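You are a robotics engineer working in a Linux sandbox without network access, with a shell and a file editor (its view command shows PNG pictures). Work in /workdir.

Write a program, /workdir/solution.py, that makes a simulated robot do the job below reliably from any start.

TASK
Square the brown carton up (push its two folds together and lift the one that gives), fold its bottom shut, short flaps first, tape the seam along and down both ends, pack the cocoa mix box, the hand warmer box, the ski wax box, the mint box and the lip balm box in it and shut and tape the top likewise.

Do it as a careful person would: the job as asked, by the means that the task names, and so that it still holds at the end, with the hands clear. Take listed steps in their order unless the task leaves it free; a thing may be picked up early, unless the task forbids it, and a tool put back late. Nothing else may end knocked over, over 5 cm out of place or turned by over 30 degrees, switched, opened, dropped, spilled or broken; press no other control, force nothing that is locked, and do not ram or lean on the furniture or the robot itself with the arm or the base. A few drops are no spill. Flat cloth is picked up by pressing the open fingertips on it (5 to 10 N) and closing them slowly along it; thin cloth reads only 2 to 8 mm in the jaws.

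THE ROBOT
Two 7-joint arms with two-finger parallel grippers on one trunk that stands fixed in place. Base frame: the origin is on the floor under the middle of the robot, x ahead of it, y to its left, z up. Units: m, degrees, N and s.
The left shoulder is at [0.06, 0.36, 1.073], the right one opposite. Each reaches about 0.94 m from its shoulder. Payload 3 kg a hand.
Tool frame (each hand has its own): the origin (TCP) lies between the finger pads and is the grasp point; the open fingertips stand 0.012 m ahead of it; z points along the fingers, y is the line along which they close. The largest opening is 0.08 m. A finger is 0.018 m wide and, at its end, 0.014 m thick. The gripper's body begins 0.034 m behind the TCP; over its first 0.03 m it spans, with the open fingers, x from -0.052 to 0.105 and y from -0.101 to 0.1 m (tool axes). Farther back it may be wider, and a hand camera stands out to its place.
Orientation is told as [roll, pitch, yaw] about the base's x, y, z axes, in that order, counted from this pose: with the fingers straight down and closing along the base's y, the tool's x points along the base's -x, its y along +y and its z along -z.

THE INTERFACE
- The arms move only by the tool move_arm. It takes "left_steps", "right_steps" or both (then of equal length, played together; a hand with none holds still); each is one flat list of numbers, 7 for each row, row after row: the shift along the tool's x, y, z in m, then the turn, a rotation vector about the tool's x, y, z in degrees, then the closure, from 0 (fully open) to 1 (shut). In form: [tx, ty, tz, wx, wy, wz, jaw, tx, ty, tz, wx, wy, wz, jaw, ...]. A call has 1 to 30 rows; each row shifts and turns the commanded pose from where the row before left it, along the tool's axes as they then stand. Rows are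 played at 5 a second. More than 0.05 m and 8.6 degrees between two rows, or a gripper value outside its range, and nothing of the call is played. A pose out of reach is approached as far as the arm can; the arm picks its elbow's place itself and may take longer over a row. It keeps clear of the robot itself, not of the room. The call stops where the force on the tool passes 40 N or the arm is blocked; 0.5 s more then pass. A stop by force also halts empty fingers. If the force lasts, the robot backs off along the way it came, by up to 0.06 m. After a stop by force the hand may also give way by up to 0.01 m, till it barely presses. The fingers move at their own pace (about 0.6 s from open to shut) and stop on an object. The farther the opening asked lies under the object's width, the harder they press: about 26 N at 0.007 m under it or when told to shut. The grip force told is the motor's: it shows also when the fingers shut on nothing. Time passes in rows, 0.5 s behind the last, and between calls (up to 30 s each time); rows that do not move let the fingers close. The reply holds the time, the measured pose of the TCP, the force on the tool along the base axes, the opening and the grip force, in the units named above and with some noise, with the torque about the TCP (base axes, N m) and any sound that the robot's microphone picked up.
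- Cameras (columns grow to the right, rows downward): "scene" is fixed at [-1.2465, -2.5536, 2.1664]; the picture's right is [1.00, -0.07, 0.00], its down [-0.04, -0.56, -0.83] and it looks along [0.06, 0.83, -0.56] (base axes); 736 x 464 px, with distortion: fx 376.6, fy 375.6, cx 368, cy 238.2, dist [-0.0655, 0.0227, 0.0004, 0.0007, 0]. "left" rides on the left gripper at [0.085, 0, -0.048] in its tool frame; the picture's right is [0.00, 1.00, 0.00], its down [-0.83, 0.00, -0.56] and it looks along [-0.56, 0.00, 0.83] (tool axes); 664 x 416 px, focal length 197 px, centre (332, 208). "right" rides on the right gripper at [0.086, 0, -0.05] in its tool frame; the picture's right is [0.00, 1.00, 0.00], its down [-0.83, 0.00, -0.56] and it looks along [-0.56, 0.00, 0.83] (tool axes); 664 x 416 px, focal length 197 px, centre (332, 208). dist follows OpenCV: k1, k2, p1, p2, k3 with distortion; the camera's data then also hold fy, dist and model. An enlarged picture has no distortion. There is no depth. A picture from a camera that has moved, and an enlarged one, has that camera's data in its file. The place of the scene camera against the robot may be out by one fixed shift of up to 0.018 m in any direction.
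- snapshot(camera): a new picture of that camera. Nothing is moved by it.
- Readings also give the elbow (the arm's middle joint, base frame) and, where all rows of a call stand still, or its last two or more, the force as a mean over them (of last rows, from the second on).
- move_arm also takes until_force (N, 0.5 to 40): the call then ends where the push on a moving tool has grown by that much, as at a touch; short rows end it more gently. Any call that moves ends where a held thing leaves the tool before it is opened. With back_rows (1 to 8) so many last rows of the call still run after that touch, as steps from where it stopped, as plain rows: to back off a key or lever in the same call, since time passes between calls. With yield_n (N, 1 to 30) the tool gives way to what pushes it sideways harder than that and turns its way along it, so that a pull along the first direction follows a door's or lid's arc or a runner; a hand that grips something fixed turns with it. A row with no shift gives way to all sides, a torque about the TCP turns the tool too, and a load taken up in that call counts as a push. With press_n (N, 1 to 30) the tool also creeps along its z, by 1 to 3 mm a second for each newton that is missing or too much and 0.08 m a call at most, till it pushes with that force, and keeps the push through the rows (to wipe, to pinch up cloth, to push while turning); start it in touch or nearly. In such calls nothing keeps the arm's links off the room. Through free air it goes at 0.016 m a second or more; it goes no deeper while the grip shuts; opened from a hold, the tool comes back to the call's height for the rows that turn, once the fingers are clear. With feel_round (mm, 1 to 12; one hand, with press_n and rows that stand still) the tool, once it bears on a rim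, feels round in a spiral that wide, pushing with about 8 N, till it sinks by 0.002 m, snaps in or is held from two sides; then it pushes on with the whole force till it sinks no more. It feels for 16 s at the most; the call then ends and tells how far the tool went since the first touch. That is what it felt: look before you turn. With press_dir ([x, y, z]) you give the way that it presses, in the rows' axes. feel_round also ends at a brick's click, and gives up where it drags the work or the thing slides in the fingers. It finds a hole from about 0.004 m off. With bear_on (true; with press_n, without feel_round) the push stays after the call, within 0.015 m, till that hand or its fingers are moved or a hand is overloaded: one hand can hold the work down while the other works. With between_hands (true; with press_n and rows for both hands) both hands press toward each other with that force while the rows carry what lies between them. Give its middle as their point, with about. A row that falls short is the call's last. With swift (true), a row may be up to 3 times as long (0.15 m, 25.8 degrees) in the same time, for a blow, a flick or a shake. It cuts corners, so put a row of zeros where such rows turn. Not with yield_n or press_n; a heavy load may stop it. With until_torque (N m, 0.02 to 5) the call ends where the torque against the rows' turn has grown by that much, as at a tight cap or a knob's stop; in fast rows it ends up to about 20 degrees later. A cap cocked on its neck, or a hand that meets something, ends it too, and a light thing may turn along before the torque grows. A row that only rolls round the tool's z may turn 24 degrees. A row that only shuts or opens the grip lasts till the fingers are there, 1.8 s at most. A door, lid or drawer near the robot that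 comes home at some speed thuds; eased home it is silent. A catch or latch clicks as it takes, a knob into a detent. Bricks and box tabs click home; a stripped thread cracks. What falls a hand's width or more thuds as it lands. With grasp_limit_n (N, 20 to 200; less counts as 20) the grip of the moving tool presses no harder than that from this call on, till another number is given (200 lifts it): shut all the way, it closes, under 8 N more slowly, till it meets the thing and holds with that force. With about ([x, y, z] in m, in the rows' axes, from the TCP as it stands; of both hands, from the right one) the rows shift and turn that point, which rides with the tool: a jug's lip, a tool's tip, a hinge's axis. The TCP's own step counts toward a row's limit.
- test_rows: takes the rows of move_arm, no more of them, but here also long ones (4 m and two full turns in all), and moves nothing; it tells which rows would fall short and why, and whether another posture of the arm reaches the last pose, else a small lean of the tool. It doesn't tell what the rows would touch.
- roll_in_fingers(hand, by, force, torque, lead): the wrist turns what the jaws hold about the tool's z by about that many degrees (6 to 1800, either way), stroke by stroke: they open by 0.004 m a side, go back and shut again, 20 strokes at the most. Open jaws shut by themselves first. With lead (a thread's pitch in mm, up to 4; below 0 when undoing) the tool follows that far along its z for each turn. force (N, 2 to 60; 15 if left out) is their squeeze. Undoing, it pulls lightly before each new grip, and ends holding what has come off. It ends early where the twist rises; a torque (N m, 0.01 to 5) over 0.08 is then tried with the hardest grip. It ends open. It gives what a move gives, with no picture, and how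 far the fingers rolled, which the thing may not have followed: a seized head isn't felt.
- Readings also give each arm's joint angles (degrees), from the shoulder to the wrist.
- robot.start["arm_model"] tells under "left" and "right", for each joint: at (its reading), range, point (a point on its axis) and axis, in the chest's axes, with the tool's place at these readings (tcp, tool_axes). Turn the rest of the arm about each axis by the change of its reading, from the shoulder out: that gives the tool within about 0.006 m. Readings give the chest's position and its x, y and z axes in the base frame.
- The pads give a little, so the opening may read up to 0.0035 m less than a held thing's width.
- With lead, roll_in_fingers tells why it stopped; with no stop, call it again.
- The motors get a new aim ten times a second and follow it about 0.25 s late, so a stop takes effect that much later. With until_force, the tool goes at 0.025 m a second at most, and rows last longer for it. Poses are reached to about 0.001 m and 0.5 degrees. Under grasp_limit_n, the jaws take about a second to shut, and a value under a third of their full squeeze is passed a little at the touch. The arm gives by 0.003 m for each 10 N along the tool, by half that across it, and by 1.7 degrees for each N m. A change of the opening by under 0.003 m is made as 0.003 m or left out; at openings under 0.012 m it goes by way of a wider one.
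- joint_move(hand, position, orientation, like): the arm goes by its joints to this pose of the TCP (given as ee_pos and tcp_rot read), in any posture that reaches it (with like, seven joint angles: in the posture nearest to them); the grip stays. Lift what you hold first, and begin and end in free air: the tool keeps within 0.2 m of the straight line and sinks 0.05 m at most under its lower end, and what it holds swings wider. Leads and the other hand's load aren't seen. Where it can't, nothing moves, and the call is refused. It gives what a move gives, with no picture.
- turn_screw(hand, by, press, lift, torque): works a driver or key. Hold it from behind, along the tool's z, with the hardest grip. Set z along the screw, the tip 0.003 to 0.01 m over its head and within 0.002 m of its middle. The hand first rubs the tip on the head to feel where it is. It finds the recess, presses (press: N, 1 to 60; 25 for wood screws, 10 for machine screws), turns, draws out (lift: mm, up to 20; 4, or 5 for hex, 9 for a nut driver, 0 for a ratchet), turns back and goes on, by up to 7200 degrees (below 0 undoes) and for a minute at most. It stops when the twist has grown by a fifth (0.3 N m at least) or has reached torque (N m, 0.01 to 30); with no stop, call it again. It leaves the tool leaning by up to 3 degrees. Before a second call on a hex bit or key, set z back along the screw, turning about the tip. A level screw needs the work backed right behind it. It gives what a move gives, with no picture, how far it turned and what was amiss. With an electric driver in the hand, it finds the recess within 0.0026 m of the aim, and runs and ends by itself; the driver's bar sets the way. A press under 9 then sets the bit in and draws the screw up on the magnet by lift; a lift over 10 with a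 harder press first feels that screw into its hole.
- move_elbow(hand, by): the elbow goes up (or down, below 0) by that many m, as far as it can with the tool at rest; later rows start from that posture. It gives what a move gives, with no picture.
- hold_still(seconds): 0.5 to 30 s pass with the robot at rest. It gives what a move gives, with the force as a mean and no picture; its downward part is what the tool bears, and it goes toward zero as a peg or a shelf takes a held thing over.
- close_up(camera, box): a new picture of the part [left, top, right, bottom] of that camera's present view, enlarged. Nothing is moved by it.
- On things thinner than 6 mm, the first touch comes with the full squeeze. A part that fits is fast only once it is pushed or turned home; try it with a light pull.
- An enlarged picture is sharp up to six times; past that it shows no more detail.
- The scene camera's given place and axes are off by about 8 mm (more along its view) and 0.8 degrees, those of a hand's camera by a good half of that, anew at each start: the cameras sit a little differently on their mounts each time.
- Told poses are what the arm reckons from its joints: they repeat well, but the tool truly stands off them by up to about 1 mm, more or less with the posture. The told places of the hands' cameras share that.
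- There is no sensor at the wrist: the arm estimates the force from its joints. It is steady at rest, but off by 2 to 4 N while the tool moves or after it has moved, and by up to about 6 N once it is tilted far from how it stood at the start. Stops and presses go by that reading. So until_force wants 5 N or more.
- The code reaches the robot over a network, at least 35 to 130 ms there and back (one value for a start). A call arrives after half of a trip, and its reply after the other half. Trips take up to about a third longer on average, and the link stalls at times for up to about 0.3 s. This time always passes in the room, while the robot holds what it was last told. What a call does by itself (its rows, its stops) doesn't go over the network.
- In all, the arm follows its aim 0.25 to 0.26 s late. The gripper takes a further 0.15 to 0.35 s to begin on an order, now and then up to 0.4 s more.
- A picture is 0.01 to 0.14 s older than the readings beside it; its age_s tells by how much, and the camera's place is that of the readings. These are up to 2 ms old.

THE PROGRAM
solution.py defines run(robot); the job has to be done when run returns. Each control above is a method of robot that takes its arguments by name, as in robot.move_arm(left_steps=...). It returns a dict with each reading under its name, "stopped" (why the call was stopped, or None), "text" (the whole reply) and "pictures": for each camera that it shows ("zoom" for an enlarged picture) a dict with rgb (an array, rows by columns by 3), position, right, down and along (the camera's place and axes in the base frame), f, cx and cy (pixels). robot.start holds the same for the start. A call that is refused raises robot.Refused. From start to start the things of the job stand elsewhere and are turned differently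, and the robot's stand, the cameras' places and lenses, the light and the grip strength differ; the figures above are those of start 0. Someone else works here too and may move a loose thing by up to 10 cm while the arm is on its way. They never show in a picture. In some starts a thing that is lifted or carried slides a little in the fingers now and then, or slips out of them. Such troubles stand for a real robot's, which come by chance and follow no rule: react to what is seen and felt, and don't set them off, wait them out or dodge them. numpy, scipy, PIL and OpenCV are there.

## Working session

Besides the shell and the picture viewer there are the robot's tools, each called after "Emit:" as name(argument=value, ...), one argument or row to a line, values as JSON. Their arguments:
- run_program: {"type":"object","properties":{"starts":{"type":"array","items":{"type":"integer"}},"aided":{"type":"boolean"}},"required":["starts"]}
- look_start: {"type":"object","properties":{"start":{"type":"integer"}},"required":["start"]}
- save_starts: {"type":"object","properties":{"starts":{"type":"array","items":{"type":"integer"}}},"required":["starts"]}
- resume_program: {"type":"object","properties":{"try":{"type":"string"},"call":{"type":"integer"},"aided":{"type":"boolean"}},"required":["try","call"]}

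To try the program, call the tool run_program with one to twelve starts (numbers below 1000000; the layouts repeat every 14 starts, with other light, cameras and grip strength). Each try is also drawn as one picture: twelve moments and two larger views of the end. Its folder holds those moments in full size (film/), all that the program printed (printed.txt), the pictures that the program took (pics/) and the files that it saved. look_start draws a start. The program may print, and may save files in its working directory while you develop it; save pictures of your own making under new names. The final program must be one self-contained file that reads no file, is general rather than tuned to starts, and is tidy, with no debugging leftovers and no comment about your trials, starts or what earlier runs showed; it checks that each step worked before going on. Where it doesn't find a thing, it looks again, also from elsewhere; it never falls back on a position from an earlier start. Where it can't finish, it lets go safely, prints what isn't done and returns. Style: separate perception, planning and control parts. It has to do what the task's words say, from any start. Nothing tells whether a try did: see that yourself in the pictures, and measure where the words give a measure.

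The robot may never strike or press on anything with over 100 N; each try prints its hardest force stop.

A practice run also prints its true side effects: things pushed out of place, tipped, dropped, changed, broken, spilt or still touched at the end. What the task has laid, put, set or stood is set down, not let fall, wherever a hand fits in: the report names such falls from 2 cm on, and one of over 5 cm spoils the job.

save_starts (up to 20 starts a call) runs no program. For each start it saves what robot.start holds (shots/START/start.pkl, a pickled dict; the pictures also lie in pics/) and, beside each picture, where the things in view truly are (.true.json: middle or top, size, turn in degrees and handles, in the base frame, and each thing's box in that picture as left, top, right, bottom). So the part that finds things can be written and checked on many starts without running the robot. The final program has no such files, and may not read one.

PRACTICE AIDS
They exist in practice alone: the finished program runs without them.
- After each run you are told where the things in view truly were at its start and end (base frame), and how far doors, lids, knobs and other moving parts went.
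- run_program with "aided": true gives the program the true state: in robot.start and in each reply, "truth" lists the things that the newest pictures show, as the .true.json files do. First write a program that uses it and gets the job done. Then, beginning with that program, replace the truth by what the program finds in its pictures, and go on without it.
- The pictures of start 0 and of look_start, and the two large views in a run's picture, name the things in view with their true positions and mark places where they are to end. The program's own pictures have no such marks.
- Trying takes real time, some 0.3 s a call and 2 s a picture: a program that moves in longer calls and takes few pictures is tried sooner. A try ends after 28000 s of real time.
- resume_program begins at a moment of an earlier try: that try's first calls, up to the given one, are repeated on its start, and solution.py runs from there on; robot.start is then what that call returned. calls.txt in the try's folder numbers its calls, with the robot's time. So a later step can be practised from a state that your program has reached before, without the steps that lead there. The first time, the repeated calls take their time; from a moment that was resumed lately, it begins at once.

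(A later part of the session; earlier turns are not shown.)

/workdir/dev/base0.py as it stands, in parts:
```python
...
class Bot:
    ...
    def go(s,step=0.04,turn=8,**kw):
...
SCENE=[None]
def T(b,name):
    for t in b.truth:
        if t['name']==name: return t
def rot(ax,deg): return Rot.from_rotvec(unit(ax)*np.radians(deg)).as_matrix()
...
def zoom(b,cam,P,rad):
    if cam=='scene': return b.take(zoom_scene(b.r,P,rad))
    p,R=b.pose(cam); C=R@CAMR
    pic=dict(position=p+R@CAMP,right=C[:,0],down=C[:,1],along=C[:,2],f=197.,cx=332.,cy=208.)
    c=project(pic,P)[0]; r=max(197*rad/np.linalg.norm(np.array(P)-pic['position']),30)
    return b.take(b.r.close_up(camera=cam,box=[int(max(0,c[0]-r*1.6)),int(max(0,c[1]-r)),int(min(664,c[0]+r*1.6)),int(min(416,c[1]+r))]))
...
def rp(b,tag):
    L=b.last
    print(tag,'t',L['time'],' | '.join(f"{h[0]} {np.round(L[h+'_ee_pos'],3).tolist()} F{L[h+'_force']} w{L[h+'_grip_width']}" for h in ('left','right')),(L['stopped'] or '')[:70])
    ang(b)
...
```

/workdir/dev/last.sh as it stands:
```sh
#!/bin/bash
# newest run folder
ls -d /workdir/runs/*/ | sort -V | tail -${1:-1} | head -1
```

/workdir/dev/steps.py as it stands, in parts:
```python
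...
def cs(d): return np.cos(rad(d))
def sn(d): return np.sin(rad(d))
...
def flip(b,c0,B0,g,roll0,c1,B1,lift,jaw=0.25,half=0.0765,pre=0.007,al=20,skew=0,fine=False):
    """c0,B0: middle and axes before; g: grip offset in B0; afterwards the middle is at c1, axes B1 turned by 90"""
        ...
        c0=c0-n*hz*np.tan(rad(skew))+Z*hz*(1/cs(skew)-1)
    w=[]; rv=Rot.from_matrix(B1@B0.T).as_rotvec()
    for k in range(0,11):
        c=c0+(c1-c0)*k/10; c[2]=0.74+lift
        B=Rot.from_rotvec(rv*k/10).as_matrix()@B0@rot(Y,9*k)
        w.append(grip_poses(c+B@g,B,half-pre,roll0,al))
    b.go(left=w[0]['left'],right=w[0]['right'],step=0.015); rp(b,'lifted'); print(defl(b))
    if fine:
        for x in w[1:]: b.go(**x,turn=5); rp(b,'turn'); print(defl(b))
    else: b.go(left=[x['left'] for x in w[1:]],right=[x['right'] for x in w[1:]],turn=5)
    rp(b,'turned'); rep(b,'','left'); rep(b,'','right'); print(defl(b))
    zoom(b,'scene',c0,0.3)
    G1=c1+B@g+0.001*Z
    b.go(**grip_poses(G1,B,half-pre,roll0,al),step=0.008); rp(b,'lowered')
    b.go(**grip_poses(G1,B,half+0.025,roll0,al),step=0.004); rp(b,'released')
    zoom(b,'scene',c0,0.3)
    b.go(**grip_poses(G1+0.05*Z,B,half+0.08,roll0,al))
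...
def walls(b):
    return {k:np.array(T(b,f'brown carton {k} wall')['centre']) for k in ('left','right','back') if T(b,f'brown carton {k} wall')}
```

View /workdir/v/a.png

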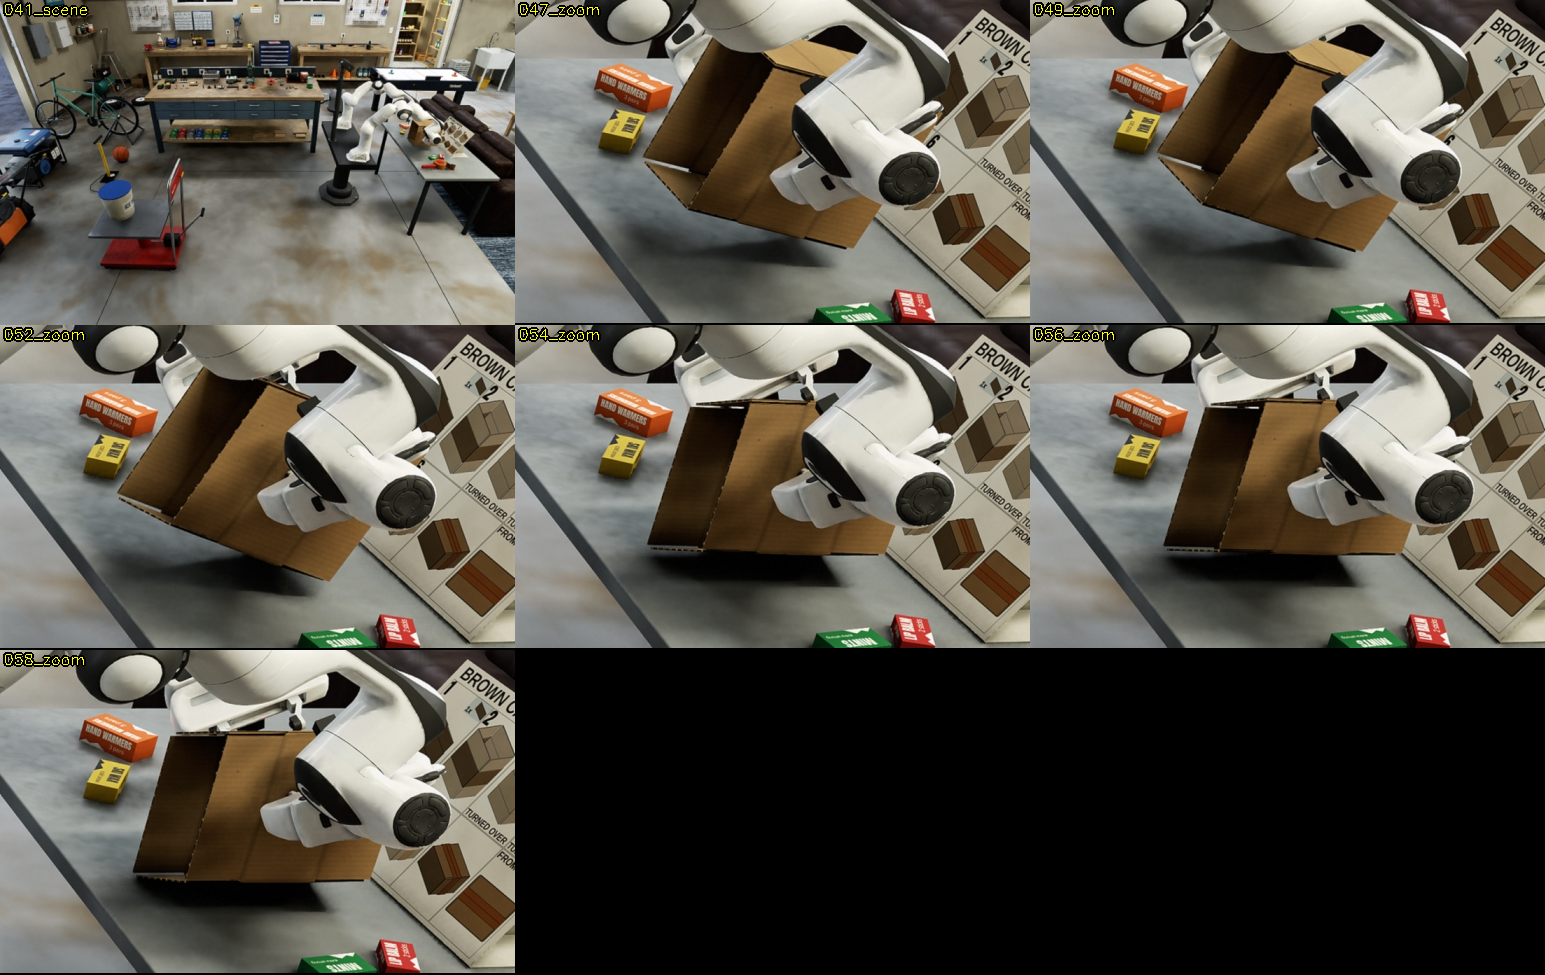

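```bash
cd /workdir; cat dev/base0.py dev/steps.py - > solution.py <<'E'
def run(robot):
    b=Bot(robot); SCENE[0]=robot.snapshot(camera='scene')['pictures']['scene']
    rp(b,'start'); c=np.array([0.728,-0.164,0.917]); P0=dict(b.cmd)
    def mv(d,a):
        Q=rot(Y,a); b.go(**{h:(c+d+Q@(p-c),Q@R) for h,(p,R) in P0.items()},step=0.015,turn=5); rp(b,f'{d} {a}')
    for d in ([0,0,0.03],[0,0,0.06],[0,0.06,0.06],[-0.06,0.12,0.06]): mv(np.array(d),0)
    d=np.array([-0.06,0.12,0.06])
    for a in (-10,-20,-30,-10,0,10,15,20,25,30,35,40,50,60): mv(d,a)
E
```

```text
(no output)
```

Emit:
resume_program(
  try="016_start5",
  call=30,
  aided=true,
)

```text
start 5: the program ran to its end; ended at 78 s after 19 calls; force stops 0; side effects: none; picture: runs/019_start5/film.png
truly, at the start (base frame, m): brown carton middle [0.722, -0.046, 0.742], turned -89.0 degrees; cocoa mix box middle [0.803, 0.141, 0.758], turned 126.0 degrees; brown carton inside top [0.678, -0.047, 0.818], turned -89.0 degrees; hand warmer box middle [0.748, 0.326, 0.758], turned 120.0 degrees; ski wax box middle [0.673, 0.176, 0.754], turned -122.0 degrees; mint box middle [0.762, -0.386, 0.752], turned -169.0 degrees; lip balm box middle [0.857, -0.359, 0.751], turned 71.0 degrees; brown carton back bottom flap middle [0.637, -0.198, 0.751], turned to 0.0 degrees (shut 90.0, open 0.0); brown carton back wall middle [0.725, -0.196, 0.751], turned to 178.0 degrees (shut 90.0, open 0.0); brown carton back top flap middle [0.814, -0.194, 0.751], turned to 0.0 degrees (shut 90.0, open 0.0); brown carton front bottom flap middle [0.634, -0.048, 0.742], turned to 0.0 degrees (shut 90.0, open 0.0); brown carton left bottom flap middle [0.637, -0.013, 0.748], turned to 0.0 degrees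 (shut 90.0, open 0.0); brown carton left wall middle [0.722, -0.011, 0.748], turned to 2.0 degrees (shut 90.0, open 0.0); brown carton left top flap middle [0.807, -0.01, 0.748], turned to 0.0 degrees (shut 90.0, open 0.0); brown carton front top flap middle [0.811, -0.045, 0.742], turned to 0.0 degrees (shut 90.0, open 0.0); red tape gun middle [0.712, -0.542, 0.769], turned 4.0 degrees
truly, at the end (base frame, m): brown carton middle [0.665, 0.026, 0.853], turned -94.0 degrees; hand warmer box middle [0.748, 0.326, 0.758], turned 120.0 degrees; mint box middle [0.762, -0.386, 0.752], turned -169.0 degrees; lip balm box middle [0.857, -0.359, 0.751], turned 71.0 degrees; brown carton left top flap middle [0.744, -0.056, 0.965], turned to 0.1 degrees (shut 90.0, open 0.0); brown carton left wall middle [0.66, -0.05, 0.965], turned to 89.7 degrees (shut 90.0, open 0.0); brown carton back top flap middle [0.743, -0.133, 0.854], turned to 0.0 degrees (shut 90.0, open 0.0); brown carton front top flap middle [0.753, 0.02, 0.853], turned to 0.3 degrees (shut 90.0, open 0.0); brown carton back wall middle [0.654, -0.127, 0.854], turned to 90.3 degrees (shut 90.0, open 0.0); brown carton left bottom flap middle [0.575, -0.044, 0.965], turned to 0.1 degrees (shut 90.0, open 0.0); brown carton front bottom flap middle [0.576, 0.032, 0.853], turned to 0.0 degrees (shut 90.0, open 0.0); brown carton back bottom flap middle [0.566, -0.121, 0.854], turned to 0.0 degrees (shut 90.0, open 0.0); brown carton right top flap middle [0.744, -0.057, 0.742], turned to 0.9 degrees (shut 90.0, open 0.0); brown carton right wall middle [0.659, -0.051, 0.742], turned to 89.7 degrees (shut 90.0, open 0.0); brown carton right bottom flap middle [0.575, -0.045, 0.742], turned to 1.1 degrees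 (shut 90.0, open 0.0); leaflet middle [1.041, -0.146, 0.873], turned -88.0 degrees
truly, parts that move: brown carton back bottom flap turns from 90 (shut) to 0 (open) degrees: 0 at the start, 0 to 0 on the way, 0 at the end; brown carton back wall turns from 90 (shut) to 0 (open) degrees: 178 at the start, 62.7 to 178 on the way, 90.3 at the end; brown carton back top flap turns from 90 (shut) to 0 (open) degrees: 0 at the start, 0 to 0 on the way, 0 at the end; brown carton front bottom flap turns from 90 (shut) to 0 (open) degrees: 0 at the start, 0 to 0 on the way, 0 at the end; brown carton left bottom flap turns from 90 (shut) to 0 (open) degrees: 0 at the start, 0 to 0.1 on the way, 0.1 at the end; brown carton left wall turns from 90 (shut) to 0 (open) degrees: 2 at the start, 2 to 117.3 on the way, 89.7 at the end; brown carton left top flap turns from 90 (shut) to 0 (open) degrees: 0 at the start, 0 to 0.1 on the way, 0.1 at the end; brown carton front top flap turns from 90 (shut) to 0 (open) degrees: 0 at the start, 0 to 0.3 on the way, 0.3 at the end
```

```bash
cd /workdir; cat $(dev/last.sh)/log.txt | paste - - | cut -c1-260
```

```text
start t 58.9 l [0.729, -0.071, 0.962] F[-4.0, 11.6, -2.1] w0.0597 | r [0.728, -0.256, 0.964] F[1.3, -14.0, -1.0] w0.06 	      {'back wall': 89.4, 'left wall': 90.6} [([0.727, -0.088, 0.915], -99.0, 90)]
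[0.   0.   0.03] 0 t 60.1 l [0.729, -0.072, 0.992] F[-4.6, 11.5, -2.1] w0.0597 | r [0.728, -0.257, 0.994] F[1.0, -12.2, -1.9] w0.06 	      {'back wall': 89.4, 'left wall': 90.6} [([0.727, -0.088, 0.945], -105.0, 90)]
[0.   0.   0.06] 0 t 61.2 l [0.73, -0.071, 1.023] F[-3.9, 12.2, -1.8] w0.0597 | r [0.728, -0.256, 1.024] F[1.7, -13.2, -2.6] w0.06 	      {'back wall': 89.6, 'left wall': 90.4} [([0.728, -0.088, 0.975], -96.0, 89)]
[0.   0.06 0.06] 0 t 62.6 l [0.729, -0.012, 1.023] F[-3.5, 10.1, -1.1] w0.0597 | r [0.728, -0.197, 1.025] F[1.7, -13.4, -0.2] w0.06 	      {'back wall': 89.0, 'left wall': 91.0} [([0.727, -0.028, 0.975], -79.0, 90), ([0.683, -0.105, 0.976], -79.0, None)]
[-0.06  0.12  0.06] 0 t 64.3 l [0.67, 0.048, 1.023] F[-2.1, 11.0, -1.2] w0.0597 | r [0.667, -0.137, 1.025] F[0.3, -14.4, -1.6] w0.06 	      {'back wall': 89.8, 'left wall': 90.2} [([0.668, 0.031, 0.976], -89.0, 89), ([0.623, -0.045, 0.977], -89.0, None)]
[-0.06  0.12  0.06] -10 t 65.4 l [0.661, 0.048, 1.022] F[-3.3, 11.5, -0.5] w0.0597 | r [0.66, -0.137, 1.024] F[1.8, -12.0, -1.3] w0.06 	      {'back wall': 89.4, 'left wall': 90.7} [([0.667, 0.032, 0.975], -2.0, 90), ([0.624, -0.045, 0.968], -2.0, None)]
[-0.06  0.12  0.06] -20 t 66.5 l [0.654, 0.048, 1.021] F[-3.1, 10.6, -2.5] w0.06 | r [0.651, -0.137, 1.021] F[1.8, -13.8, -1.4] w0.06 	      {'back wall': 89.8, 'left wall': 90.2} [([0.668, 0.032, 0.976], -2.0, 90), ([0.626, -0.045, 0.962], -2.0, None)]
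[-0.06  0.12  0.06] -30 t 67.7 l [0.646, 0.049, 1.017] F[-2.5, 10.8, -0.7] w0.06 | r [0.644, -0.136, 1.018] F[1.8, -13.6, -1.8] w0.06 	      {'back wall': 89.2, 'left wall': 90.8} [([0.668, 0.032, 0.975], -1.0, 90), ([0.629, -0.045, 0.954], -1.0, None)]
[-0.06  0.12  0.06] -10 t 69.0 l [0.661, 0.048, 1.023] F[-5.0, 11.3, -1.3] w0.06 | r [0.659, -0.136, 1.024] F[1.7, -13.3, -1.5] w0.06 	      {'back wall': 89.6, 'left wall': 90.4} [([0.668, 0.032, 0.976], -3.0, 90), ([0.624, -0.045, 0.969], -3.0, None)]
[-0.06  0.12  0.06] 0 t 70.0 l [0.669, 0.048, 1.024] F[-4.9, 11.0, -2.3] w0.06 | r [0.667, -0.137, 1.024] F[1.9, -14.7, -0.9] w0.06 	      {'back wall': 90.1, 'left wall': 89.9} [([0.667, 0.032, 0.976], -108.0, 89), ([0.623, -0.045, 0.978], -108.0, None)]
[-0.06  0.12  0.06] 10 t 70.9 l [0.677, 0.049, 1.022] F[-5.7, 11.5, -0.4] w0.06 | r [0.676, -0.136, 1.024] F[1.2, -12.5, -1.6] w0.06 	      {'back wall': 89.1, 'left wall': 90.9} [([0.667, 0.032, 0.976], -179.0, 90), ([0.623, -0.044, 0.984], -179.0, None)]
[-0.06  0.12  0.06] 15 t 71.8 l [0.682, 0.049, 1.022] F[-4.4, 10.9, 0.0] w0.06 | r [0.679, -0.137, 1.024] F[1.2, -11.8, -1.0] w0.06 	      {'back wall': 89.6, 'left wall': 90.4} [([0.667, 0.032, 0.976], -178.0, 90), ([0.624, -0.044, 0.989], -178.0, None)]
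[-0.06  0.12  0.06] 20 t 72.6 l [0.684, 0.049, 1.02] F[-5.6, 10.7, -0.6] w0.06 | r [0.683, -0.136, 1.022] F[2.1, -12.9, -0.9] w0.06 	      {'back wall': 89.4, 'left wall': 90.6} [([0.668, 0.032, 0.973], -177.0, 89), ([0.626, -0.044, 0.99], -177.0, None)]
[-0.06  0.12  0.06] 25 t 73.5 l [0.686, 0.042, 1.019] F[-4.3, 1.5, 1.3] w0.06 | r [0.686, -0.13, 1.02] F[2.8, -2.6, -0.4] w0.06 	      {'back wall': 62.7, 'left wall': 117.3} [([0.65, -0.001, 0.885], -158.0, 77), ([0.603, -0.067, 0.919], -158.0, None)]
[-0.06  0.12  0.06] 30 t 74.3 l [0.689, 0.042, 1.017] F[-4.7, -0.2, -0.1] w0.06 | r [0.689, -0.13, 1.018] F[1.6, -3.1, -1.0] w0.06 	      {'back wall': 65.5, 'left wall': 114.5} [([0.664, 0.014, 0.884], -166.0, 84), ([0.619, -0.06, 0.906], -166.0, None)]
[-0.06  0.12  0.06] 35 t 75.2 l [0.693, 0.043, 1.014] F[-4.1, 2.6, -1.2] w0.06 | r [0.693, -0.131, 1.016] F[1.3, -6.0, 0.5] w0.06 	      {'back wall': 78.6, 'left wall': 101.4} [([0.683, 0.028, 0.871], -167.0, 87), ([0.639, -0.048, 0.883], -167.0, None)]
[-0.06  0.12  0.06] 40 t 76.2 l [0.696, 0.041, 1.013] F[-3.2, 0.1, -0.1] w0.06 | r [0.696, -0.129, 1.014] F[2.2, -2.6, -0.9] w0.06 	      {'back wall': 90.1, 'left wall': 89.9, 'right b': 2.4} [([0.666, 0.027, 0.856], -2.0, 90), ([0.62, -0.049, 0.854], -2.0, N
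[-0.06  0.12  0.06] 50 t 77.3 l [0.701, 0.042, 1.006] F[-2.8, 0.8, 0.4] w0.06 | r [0.701, -0.129, 1.009] F[0.8, -0.7, -0.3] w0.06 	      {'back wall': 90.3, 'left wall': 89.7, 'right b': 1.1} [([0.665, 0.026, 0.853], -94.0, 90), ([0.615, -0.047, 0.854], -94.0,
[-0.06  0.12  0.06] 60 t 78.2 l [0.706, 0.042, 1.0] F[-4.0, -0.8, 0.3] w0.06 | r [0.706, -0.129, 1.002] F[2.1, -2.7, -0.5] w0.06 	      {'back wall': 90.3, 'left wall': 89.7, 'right b': 1.1} [([0.665, 0.026, 0.853], -94.0, 90), ([0.615, -0.047, 0.854], -94.0, 
```

```bash
cd /workdir; cat dev/base0.py dev/steps.py - > solution.py <<'E'
def run(robot):
    b=Bot(robot); SCENE[0]=robot.snapshot(camera='scene')['pictures']['scene']
    zoom(b,'scene',[0.7,-0.1,0.85],0.3); W=walls(b); th=T(b,'brown carton left wall')['now']
    v=rot(Z,1)@X; u=np.cross(Z,v)
    c0=W['left']-0.11*(Z*sn(th)+u*cs(th))
    B0=np.column_stack([v,u,Z])
    flip(b,c0,B0,np.array([0,0,0.055]),-85,np.array([0.67,-0.06,0.74+0.1265]),rot(Z,0),0.18,skew=90-th,fine=True)
    zoom(b,'scene',c0,0.3); rp(b,'end')
E
```

```text
(no output)
```

Emit:
resume_program(
  try="016_start5",
  call=22,
  aided=true,
)

```text
start 5: the program ran to its end; ended at 74 s after 25 calls; force stops 0; side effects: none; picture: runs/020_start5/film.png
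truly, at the start (base frame, m): brown carton middle [0.722, -0.046, 0.742], turned -89.0 degrees; cocoa mix box middle [0.803, 0.141, 0.758], turned 126.0 degrees; brown carton inside top [0.678, -0.047, 0.818], turned -89.0 degrees; hand warmer box middle [0.748, 0.326, 0.758], turned 120.0 degrees; ski wax box middle [0.673, 0.176, 0.754], turned -122.0 degrees; mint box middle [0.762, -0.386, 0.752], turned -169.0 degrees; lip balm box middle [0.857, -0.359, 0.751], turned 71.0 degrees; brown carton back bottom flap middle [0.637, -0.198, 0.751], turned to 0.0 degrees (shut 90.0, open 0.0); brown carton back wall middle [0.725, -0.196, 0.751], turned to 178.0 degrees (shut 90.0, open 0.0); brown carton back top flap middle [0.814, -0.194, 0.751], turned to 0.0 degrees (shut 90.0, open 0.0); brown carton front bottom flap middle [0.634, -0.048, 0.742], turned to 0.0 degrees (shut 90.0, open 0.0); brown carton left bottom flap middle [0.637, -0.013, 0.748], turned to 0.0 degrees (shut 90.0, open 0.0); brown carton left wall middle [0.722, -0.011, 0.748], turned to 2.0 degrees (shut 90.0, open 0.0); brown carton left top flap middle [0.807, -0.01, 0.748], turned to 0.0 degrees (shut 90.0, open 0.0); brown carton front top flap middle [0.811, -0.045, 0.742], turned to 0.0 degrees (shut 90.0, open 0.0); red tape gun middle [0.712, -0.542, 0.769], turned 4.0 degrees
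truly, at the end (base frame, m): brown carton middle [0.765, -0.06, 0.866], turned 166.0 degrees; cocoa mix box middle [0.803, 0.141, 0.758], turned 126.0 degrees; brown carton inside top [0.746, -0.134, 0.911], turned 166.0 degrees; hand warmer box middle [0.748, 0.326, 0.758], turned 120.0 degrees; ski wax box middle [0.673, 0.176, 0.754], turned -122.0 degrees; mint box middle [0.762, -0.386, 0.752], turned -169.0 degrees; lip balm box middle [0.857, -0.359, 0.751], turned 71.0 degrees; brown carton back bottom flap middle [0.675, -0.184, 0.955], turned to 0.0 degrees (shut 90.0, open 0.0); brown carton back wall middle [0.675, -0.184, 0.866], turned to 112.3 degrees (shut 90.0, open 0.0); brown carton left bottom flap middle [0.828, -0.15, 0.951], turned to -0.0 degrees (shut 90.0, open 0.0); brown carton left wall middle [0.828, -0.15, 0.866], turned to 67.7 degrees (shut 90.0, open 0.0); brown carton back top flap middle [0.675, -0.184, 0.778], turned to 0.0 degrees (shut 90.0, open 0.0); brown carton front bottom flap middle [0.765, -0.06, 0.955], turned to 0.4 degrees (shut 90.0, open 0.0); brown carton right bottom flap middle [0.612, -0.094, 0.951], turned to 0.0 degrees (shut 90.0, open 0.0); brown carton right wall middle [0.612, -0.094, 0.866], turned to 67.7 degrees (shut 90.0, open 0.0); brown carton left top flap middle [0.828, -0.15, 0.782], turned to 0.0 degrees (shut 90.0, open 0.0)
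truly, parts that move: brown carton back bottom flap turns from 90 (shut) to 0 (open) degrees: 0 at the start, 0 to 0 on the way, 0 at the end; brown carton back wall turns from 90 (shut) to 0 (open) degrees: 178 at the start, 45 to 178 on the way, 112.3 at the end; brown carton back top flap turns from 90 (shut) to 0 (open) degrees: 0 at the start, -0.1 to 0 on the way, 0 at the end; brown carton front bottom flap turns from 90 (shut) to 0 (open) degrees: 0 at the start, 0 to 0.4 on the way, 0.4 at the end; brown carton left bottom flap turns from 90 (shut) to 0 (open) degrees: 0 at the start, 0 to 0 on the way, -0 at the end; brown carton left wall turns from 90 (shut) to 0 (open) degrees: 2 at the start, 2 to 135 on the way, 67.7 at the end; brown carton left top flap turns from 90 (shut) to 0 (open) degrees: 0 at the start, 0 to 0 on the way, 0 at the end; brown carton front top flap turns from 90 (shut) to 0 (open) degrees: 0 at the start, 0 to 1.4 on the way, 1.4 at the end
```

```bash
cd /workdir; cat $(dev/last.sh)/log.txt | grep -v "^{'left': \[" | grep -v '^: t' | paste - - | sed 's/w0.0[56][0-9]*//g' | cut -c1-240
```

```text
pre t 50.0 l [0.723, 0.034, 0.94] F[-4.9, -0.3, 0.1]  | r [0.728, -0.266, 0.948] F[2.5, -2.2, -1.0]  	      {'back wall': 106.9, 'left wall': 73.1, 'right wall': 73.1} [([0.724, -0.055, 0.848], -89.0, 73), ([0.681, -0.129, 0.871], -89.0, No
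beside t 51.1 l [0.723, 0.005, 0.899] F[-3.5, 0.2, 0.3]  | r [0.728, -0.236, 0.908] F[1.9, -2.1, -0.5]  	      {'back wall': 106.9, 'left wall': 73.1, 'right wall': 73.1} [([0.724, -0.055, 0.848], -89.0, 73), ([0.681, -0.129, 0.871], -89.0,
near t 52.9 l [0.724, -0.022, 0.899] F[-4.1, 0.1, -0.5]  | r [0.727, -0.21, 0.907] F[1.6, -2.3, -1.9]  	      {'back wall': 106.8, 'left wall': 73.2, 'right wall': 73.2} [([0.724, -0.055, 0.848], -89.0, 73), ([0.681, -0.129, 0.871], -89.0, 
squeezed t 54.6 l [0.725, -0.024, 0.899] F[-6.4, 16.8, 1.0]  | r [0.728, -0.208, 0.909] F[2.4, -15.2, 2.0]  	      {'back wall': 106.8, 'left wall': 73.2, 'right wall': 73.2} [([0.725, -0.056, 0.848], -89.0, 73), ([0.682, -0.13, 0.87], -89.
squared t 57.4 l [0.727, -0.073, 0.911] F[-2.8, 15.1, 1.2]  | r [0.728, -0.258, 0.912] F[2.4, -16.2, 2.8]  	      {'back wall': 89.7, 'left wall': 90.3, 'right wall': 90.3} [([0.727, -0.089, 0.854], 89.0, 90), ([0.683, -0.166, 0.853], 89.0,
lifted t 59.0 l [0.726, -0.073, 0.973] F[-4.5, 14.3, -2.2]  | r [0.728, -0.258, 0.974] F[2.0, -16.8, -1.6]  	      {'back wall': 90.1, 'left wall': 90.0, 'right wall': 90.0} [([0.726, -0.089, 0.916], 162.0, 90), ([0.682, -0.166, 0.916], 162
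turn t 59.9 l [0.729, -0.063, 0.973] F[-4.6, 12.8, -1.5]  | r [0.731, -0.248, 0.973] F[1.7, -16.3, -2.0]  	      {'back wall': 90.3, 'left wall': 89.8, 'right wall': 89.8} [([0.72, -0.079, 0.917], -180.0, 90), ([0.677, -0.156, 0.924], -180.
turn t 61.0 l [0.732, -0.052, 0.971] F[-4.1, 13.5, 0.0]  | r [0.733, -0.237, 0.971] F[1.9, -15.5, -1.2]  	      {'back wall': 90.3, 'left wall': 89.7, 'right wall': 89.7} [([0.715, -0.068, 0.916], -179.0, 90), ([0.672, -0.145, 0.93], -179.0
turn t 61.9 l [0.735, -0.042, 0.968] F[-4.7, 13.1, -2.0]  | r [0.737, -0.227, 0.968] F[1.4, -15.3, -1.1]  	      {'back wall': 90.3, 'left wall': 89.7, 'right wall': 89.7} [([0.709, -0.058, 0.917], -179.0, 90), ([0.67, -0.135, 0.937], -179.
turn t 62.9 l [0.738, -0.031, 0.963] F[-3.5, 12.3, -1.4]  | r [0.738, -0.216, 0.964] F[1.4, -15.3, -2.4]  	      {'back wall': 90.4, 'left wall': 89.6, 'right wall': 89.6} [([0.704, -0.047, 0.917], -179.0, 90), ([0.668, -0.124, 0.943], -179
turn t 63.9 l [0.738, -0.02, 0.958] F[-3.8, 13.3, -0.4]  | r [0.738, -0.205, 0.958] F[2.1, -15.5, -1.5]  	      {'back wall': 90.6, 'left wall': 89.4, 'right wall': 89.4} [([0.698, -0.036, 0.918], -180.0, 90), ([0.666, -0.113, 0.95], -180.0
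turn t 65.0 l [0.739, -0.009, 0.951] F[-3.3, 12.0, -1.4]  | r [0.738, -0.195, 0.951] F[1.6, -14.2, -0.8]  	      {'back wall': 90.6, 'left wall': 89.4, 'right wall': 89.4} [([0.692, -0.026, 0.918], -180.0, 90), ([0.666, -0.102, 0.954], -180
turn t 65.9 l [0.734, -0.008, 0.945] F[-2.9, -0.5, 0.7]  | r [0.735, -0.175, 0.945] F[2.0, -1.3, -0.8]  	      {'back wall': 123.1, 'left wall': 56.9} [([0.761, -0.043, 0.891], 177.0, 77), ([0.738, -0.106, 0.949], 177.0, None)]
turn t 66.8 l [0.733, 0.003, 0.937] F[-3.6, -0.1, 0.2]  | r [0.734, -0.165, 0.937] F[0.9, -2.7, -1.4]  	      {'back wall': 124.7, 'front t': 0.4, 'left wall': 55.3, 'right wall': 55.3} [([0.756, -0.034, 0.891], 179.0, 74), ([0.733, -0.094,
turn t 67.8 l [0.729, 0.014, 0.928] F[-2.4, -1.9, -0.1]  | r [0.729, -0.154, 0.929] F[2.1, -1.6, -0.1]  	      {'back wall': 129.3, 'front t': 0.8, 'left wall': 50.7, 'right wall': 50.7} [([0.754, -0.027, 0.89], 180.0, 72), ([0.731, -0.086,
turn t 68.8 l [0.725, 0.024, 0.92] F[-2.6, -1.7, 2.0]  | r [0.724, -0.144, 0.92] F[1.6, -2.8, 1.5]  	      {'back wall': 131.8, 'front t': 1.1, 'left wall': 48.2, 'right wall': 48.2} [([0.742, -0.015, 0.89], -177.0, 69), ([0.716, -0.069, 0.
turned t 68.8 l [0.725, 0.024, 0.92] F[-2.6, -1.7, 2.0]  | r [0.724, -0.144, 0.92] F[1.6, -2.8, 1.5]  	      {'back wall': 131.8, 'front t': 1.1, 'left wall': 48.2, 'right wall': 48.2} [([0.742, -0.015, 0.89], -177.0, 69), ([0.716, -0.069, 
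lowered t 70.7 l [0.724, 0.024, 0.868] F[-3.4, 0.2, 0.2]  | r [0.725, -0.143, 0.868] F[2.0, -1.1, -1.2]  	      {'back wall': 135.8, 'front b': 0.4, 'front t': 1.4, 'left wall': 44.2, 'right t': 0.9, 'right wall': 44.2} [([0.735, -0.008, 0.
released t 73.1 l [0.725, 0.055, 0.867] F[-2.5, -1.3, -0.3]  | r [0.725, -0.175, 0.868] F[2.9, -1.5, -0.3]  	      {'back wall': 125.5, 'front b': 0.4, 'front t': 1.4, 'left wall': 54.5, 'right t': 0.9} [([0.74, -0.028, 0.887], 174.0, 80), 
end t 74.1 l [0.725, 0.11, 0.917] F[-2.7, -1.4, -0.6]  | r [0.724, -0.23, 0.918] F[0.8, -1.6, -1.2]  	      {'back wall': 112.3, 'front b': 0.4, 'left wall': 67.7, 'right wall': 67.7} [([0.765, -0.06, 0.866], 166.0, 90), ([0.746, -0.134, 0.
```

```bash
cd /workdir; sed -i "s/b.go(\*\*x,turn=5); rp(b,'turn'); print(defl(b))/b.go(**x,turn=5); zl,zr=b.pose('left')[1][:,2],b.pose('right')[1][:,2]; rp(b,f'turn {zl.round(3)} {zr.round(3)} {zl@zr:.3f}')/" dev/steps.py; cat dev/base0.py dev/steps.py - > solution.py <<'E'
def run(robot):
    b=Bot(robot); SCENE[0]=robot.snapshot(camera='scene')['pictures']['scene']
    zoom(b,'scene',[0.7,-0.1,0.85],0.3); W=walls(b); th=T(b,'brown carton left wall')['now']
    v=rot(Z,1)@X; u=np.cross(Z,v)
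    c0=W['left']-0.11*(Z*sn(th)+u*cs(th))
    B0=np.column_stack([v,u,Z])
    flip(b,c0,B0,np.array([0,0,0.055]),-85,np.array([0.67,-0.06,0.74+0.1265]),rot(Z,0),0.18,skew=90-th,fine=True,al=5)
    zoom(b,'scene',c0,0.3); rp(b,'end')
E
```

```text
(no output)
```

Emit:
resume_program(
  try="016_start5",
  call=22,
  aided=true,
)

```text
start 5: the program ran to its end; ended at 74 s after 25 calls; force stops 0; side effects: none; picture: runs/021_start5/film.png
truly, at the start (base frame, m): brown carton middle [0.722, -0.046, 0.742], turned -89.0 degrees; cocoa mix box middle [0.803, 0.141, 0.758], turned 126.0 degrees; brown carton inside top [0.678, -0.047, 0.818], turned -89.0 degrees; hand warmer box middle [0.748, 0.326, 0.758], turned 120.0 degrees; ski wax box middle [0.673, 0.176, 0.754], turned -122.0 degrees; mint box middle [0.762, -0.386, 0.752], turned -169.0 degrees; lip balm box middle [0.857, -0.359, 0.751], turned 71.0 degrees; brown carton back bottom flap middle [0.637, -0.198, 0.751], turned to 0.0 degrees (shut 90.0, open 0.0); brown carton back wall middle [0.725, -0.196, 0.751], turned to 178.0 degrees (shut 90.0, open 0.0); brown carton back top flap middle [0.814, -0.194, 0.751], turned to 0.0 degrees (shut 90.0, open 0.0); brown carton front bottom flap middle [0.634, -0.048, 0.742], turned to 0.0 degrees (shut 90.0, open 0.0); brown carton left bottom flap middle [0.637, -0.013, 0.748], turned to 0.0 degrees (shut 90.0, open 0.0); brown carton left wall middle [0.722, -0.011, 0.748], turned to 2.0 degrees (shut 90.0, open 0.0); brown carton left top flap middle [0.807, -0.01, 0.748], turned to 0.0 degrees (shut 90.0, open 0.0); brown carton front top flap middle [0.811, -0.045, 0.742], turned to 0.0 degrees (shut 90.0, open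 0.0); red tape gun middle [0.712, -0.542, 0.769], turned 4.0 degrees
truly, at the end (base frame, m): brown carton middle [0.668, 0.017, 0.866], turned 180.0 degrees; cocoa mix box middle [0.803, 0.141, 0.758], turned 126.0 degrees; hand warmer box middle [0.748, 0.326, 0.758], turned 120.0 degrees; ski wax box middle [0.673, 0.176, 0.754], turned -122.0 degrees; mint box middle [0.762, -0.386, 0.752], turned -169.0 degrees; lip balm box middle [0.857, -0.359, 0.751], turned 71.0 degrees; brown carton front bottom flap middle [0.668, 0.017, 0.955], turned to 0.0 degrees (shut 90.0, open 0.0); brown carton back bottom flap middle [0.669, -0.137, 0.955], turned to 0.0 degrees (shut 90.0, open 0.0); brown carton back wall middle [0.669, -0.137, 0.866], turned to 89.7 degrees (shut 90.0, open 0.0); brown carton back top flap middle [0.669, -0.137, 0.778], turned to 0.0 degrees (shut 90.0, open 0.0); brown carton front top flap middle [0.668, 0.017, 0.778], turned to 0.0 degrees (shut 90.0, open 0.0); brown carton left bottom flap middle [0.78, -0.06, 0.951], turned to 0.0 degrees (shut 90.0, open 0.0); brown carton left wall middle [0.78, -0.06, 0.866], turned to 90.3 degrees (shut 90.0, open 0.0); brown carton left top flap middle [0.78, -0.06, 0.782], turned to 0.0 degrees (shut 90.0, open 0.0); brown carton right bottom flap middle [0.557, -0.06, 0.951], turned to 0.0 degrees (shut 90.0, open 0.0); brown carton right wall middle [0.557, -0.06, 0.866], turned to 90.3 degrees (shut 90.0, open 0.0)
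truly, parts that move: brown carton back bottom flap turns from 90 (shut) to 0 (open) degrees: 0 at the start, 0 to 0 on the way, 0 at the end; brown carton back wall turns from 90 (shut) to 0 (open) degrees: 178 at the start, 89.7 to 178 on the way, 89.7 at the end; brown carton back top flap turns from 90 (shut) to 0 (open) degrees: 0 at the start, 0 to 0 on the way, 0 at the end; brown carton front bottom flap turns from 90 (shut) to 0 (open) degrees: 0 at the start, 0 to 0 on the way, 0 at the end; brown carton left bottom flap turns from 90 (shut) to 0 (open) degrees: 0 at the start, 0 to 0 on the way, 0 at the end; brown carton left wall turns from 90 (shut) to 0 (open) degrees: 2 at the start, 2 to 90.3 on the way, 90.3 at the end; brown carton left top flap turns from 90 (shut) to 0 (open) degrees: 0 at the start, 0 to 0 on the way, 0 at the end; brown carton front top flap turns from 90 (shut) to 0 (open) degrees: 0 at the start, 0 to 0 on the way, 0 at the end
```

```bash
cd /workdir; cat $(dev/last.sh)/log.txt | grep -v "^{'left': \[" | grep -v '^: t' | paste - - | sed 's/w0.0[56][0-9]*//g' | cut -c1-280
```

```text
pre t 49.7 l [0.722, 0.033, 0.94] F[-5.2, 1.2, -0.9]  | r [0.728, -0.264, 0.948] F[1.3, -2.4, -0.8]  	      {'back wall': 106.9, 'left wall': 73.1, 'right wall': 73.1} [([0.724, -0.055, 0.848], -89.0, 73)]
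beside t 50.9 l [0.723, 0.003, 0.899] F[-4.5, -0.4, 0.3]  | r [0.728, -0.234, 0.907] F[1.2, -1.5, -0.1]  	      {'back wall': 106.9, 'left wall': 73.1, 'right wall': 73.1} [([0.724, -0.055, 0.848], -89.0, 73)]
near t 52.6 l [0.724, -0.024, 0.9] F[-5.1, -0.3, -1.0]  | r [0.727, -0.207, 0.907] F[1.1, -1.9, -0.6]  	      {'back wall': 106.7, 'left wall': 73.3, 'right wall': 73.3} [([0.724, -0.055, 0.848], -89.0, 73)]
squeezed t 54.4 l [0.726, -0.026, 0.899] F[-4.2, 14.7, 2.3]  | r [0.728, -0.206, 0.909] F[0.6, -14.7, 2.7]  	      {'back wall': 107.0, 'left wall': 73.0, 'right wall': 73.0} [([0.726, -0.056, 0.848], -90.0, 73)]
squared t 57.2 l [0.728, -0.074, 0.911] F[-5.1, 15.5, 2.2]  | r [0.729, -0.256, 0.911] F[1.4, -15.9, -1.1]  	      {'back wall': 90.1, 'left wall': 89.9, 'right wall': 89.9} [([0.727, -0.089, 0.853], -90.0, 90), ([0.683, -0.166, 0.854], -90.0, None)]
lifted t 58.8 l [0.727, -0.074, 0.973] F[-3.7, 14.2, -2.2]  | r [0.729, -0.256, 0.974] F[1.1, -16.0, -1.0]  	      {'back wall': 90.1, 'left wall': 89.9, 'right wall': 89.9} [([0.727, -0.089, 0.916], -103.0, 90), ([0.683, -0.166, 0.916], -103.0, None)]
turn [ 0.102 -0.995 -0.019] [ 0.072  0.997 -0.027] -0.984 t 59.8 l [0.73, -0.064, 0.972] F[-4.3, 13.1, -0.1]  | r [0.732, -0.246, 0.974] F[1.1, -16.3, -1.0]  	      {'back wall': 90.1, 'left wall': 89.9, 'right wall': 89.9} [([0.722, -0.079, 0.916], -177.0, 90), ([0.678, -0.155, 
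turn [ 0.096 -0.995 -0.035] [ 0.074  0.996 -0.039] -0.983 t 60.7 l [0.733, -0.053, 0.971] F[-4.5, 12.6, -0.8]  | r [0.735, -0.235, 0.972] F[0.8, -15.9, -0.2]  	      {'back wall': 90.0, 'left wall': 90.0, 'right wall': 90.0} [([0.716, -0.068, 0.916], -179.0, 90), ([0.673, -0.145,
turn [ 0.088 -0.995 -0.046] [ 0.069  0.996 -0.052] -0.983 t 61.6 l [0.736, -0.042, 0.967] F[-3.3, 12.9, -0.5]  | r [0.737, -0.224, 0.968] F[1.0, -16.9, -1.7]  	      {'back wall': 90.2, 'left wall': 89.8, 'right wall': 89.8} [([0.71, -0.057, 0.916], -179.0, 90), ([0.67, -0.134, 0
turn [ 0.081 -0.995 -0.059] [ 0.058  0.996 -0.063] -0.983 t 62.6 l [0.738, -0.032, 0.962] F[-4.0, 12.5, -1.5]  | r [0.738, -0.214, 0.964] F[1.7, -15.8, 0.0]  	      {'back wall': 90.2, 'left wall': 89.8, 'right wall': 89.8} [([0.703, -0.047, 0.916], -179.0, 89), ([0.668, -0.123, 
turn [ 0.063 -0.995 -0.073] [ 0.056  0.996 -0.072] -0.982 t 63.5 l [0.739, -0.021, 0.958] F[-3.5, 12.9, -0.9]  | r [0.74, -0.203, 0.958] F[2.2, -15.8, -1.9]  	      {'back wall': 90.0, 'left wall': 90.0, 'right wall': 90.0} [([0.698, -0.036, 0.917], -180.0, 90), ([0.667, -0.113, 
turn [ 0.051 -0.996 -0.079] [ 0.046  0.996 -0.083] -0.982 t 64.5 l [0.739, -0.011, 0.951] F[-2.6, 12.9, -0.2]  | r [0.739, -0.193, 0.953] F[0.8, -16.2, -1.8]  	      {'back wall': 90.1, 'left wall': 89.9, 'right wall': 89.9} [([0.693, -0.026, 0.918], -180.0, 89), ([0.666, -0.102,
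turn [ 0.04  -0.996 -0.08 ] [ 0.032  0.995 -0.09 ] -0.983 t 65.4 l [0.738, 0.0, 0.944] F[-5.2, 11.4, -0.5]  | r [0.738, -0.182, 0.944] F[1.4, -14.8, -1.2]  	      {'back wall': 90.2, 'left wall': 89.8, 'right wall': 89.8} [([0.686, -0.015, 0.918], -180.0, 90), ([0.666, -0.092, 0.
turn [ 0.022 -0.996 -0.088] [ 0.019  0.996 -0.087] -0.984 t 66.4 l [0.735, 0.01, 0.936] F[-2.9, 12.9, 0.7]  | r [0.736, -0.172, 0.936] F[1.3, -14.4, -2.0]  	      {'back wall': 90.2, 'left wall': 89.8, 'right wall': 89.8} [([0.681, -0.004, 0.918], -180.0, 90), ([0.667, -0.081, 0.
turn [ 0.005 -0.996 -0.093] [ 0.01   0.996 -0.093] -0.983 t 67.3 l [0.732, 0.021, 0.928] F[-2.7, 12.0, 0.9]  | r [0.732, -0.161, 0.928] F[0.8, -15.9, -1.9]  	      {'back wall': 89.8, 'left wall': 90.2, 'right wall': 90.2} [([0.675, 0.007, 0.918], 180.0, 90), ([0.668, -0.07, 0.96
turn [-0.004 -0.996 -0.086] [-0.006  0.996 -0.09 ] -0.984 t 68.3 l [0.727, 0.031, 0.919] F[-1.8, 14.0, 0.4]  | r [0.727, -0.151, 0.919] F[1.3, -16.7, -0.9]  	      {'back wall': 89.9, 'left wall': 90.1, 'right wall': 90.1} [([0.669, 0.017, 0.919], 180.0, 90), ([0.669, -0.06, 0.96
turned t 68.3 l [0.727, 0.031, 0.919] F[-1.8, 14.0, 0.4]  | r [0.727, -0.151, 0.919] F[1.3, -16.7, -0.9]  	      {'back wall': 89.9, 'left wall': 90.1, 'right wall': 90.1} [([0.669, 0.017, 0.919], 180.0, 90), ([0.669, -0.06, 0.964], 180.0, None)]
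lowered t 70.3 l [0.728, 0.032, 0.867] F[-4.1, 13.1, 1.2]  | r [0.727, -0.15, 0.867] F[1.8, -16.6, -0.7]  	      {'back wall': 90.0, 'left wall': 90.0, 'right wall': 90.0} [([0.67, 0.017, 0.867], 180.0, 90)]
released t 72.6 l [0.725, 0.054, 0.868] F[-4.8, -2.1, 0.1]  | r [0.726, -0.174, 0.868] F[2.2, -1.5, -0.3]  	      {'back wall': 89.7, 'left wall': 90.3, 'right wall': 90.3} [([0.668, 0.017, 0.866], 180.0, 90)]
end t 73.6 l [0.725, 0.108, 0.918] F[-3.0, -1.6, -0.7]  | r [0.726, -0.228, 0.918] F[1.8, -0.4, -1.5]  	      {'back wall': 89.7, 'left wall': 90.3, 'right wall': 90.3} [([0.668, 0.017, 0.866], 180.0, 90)]
```

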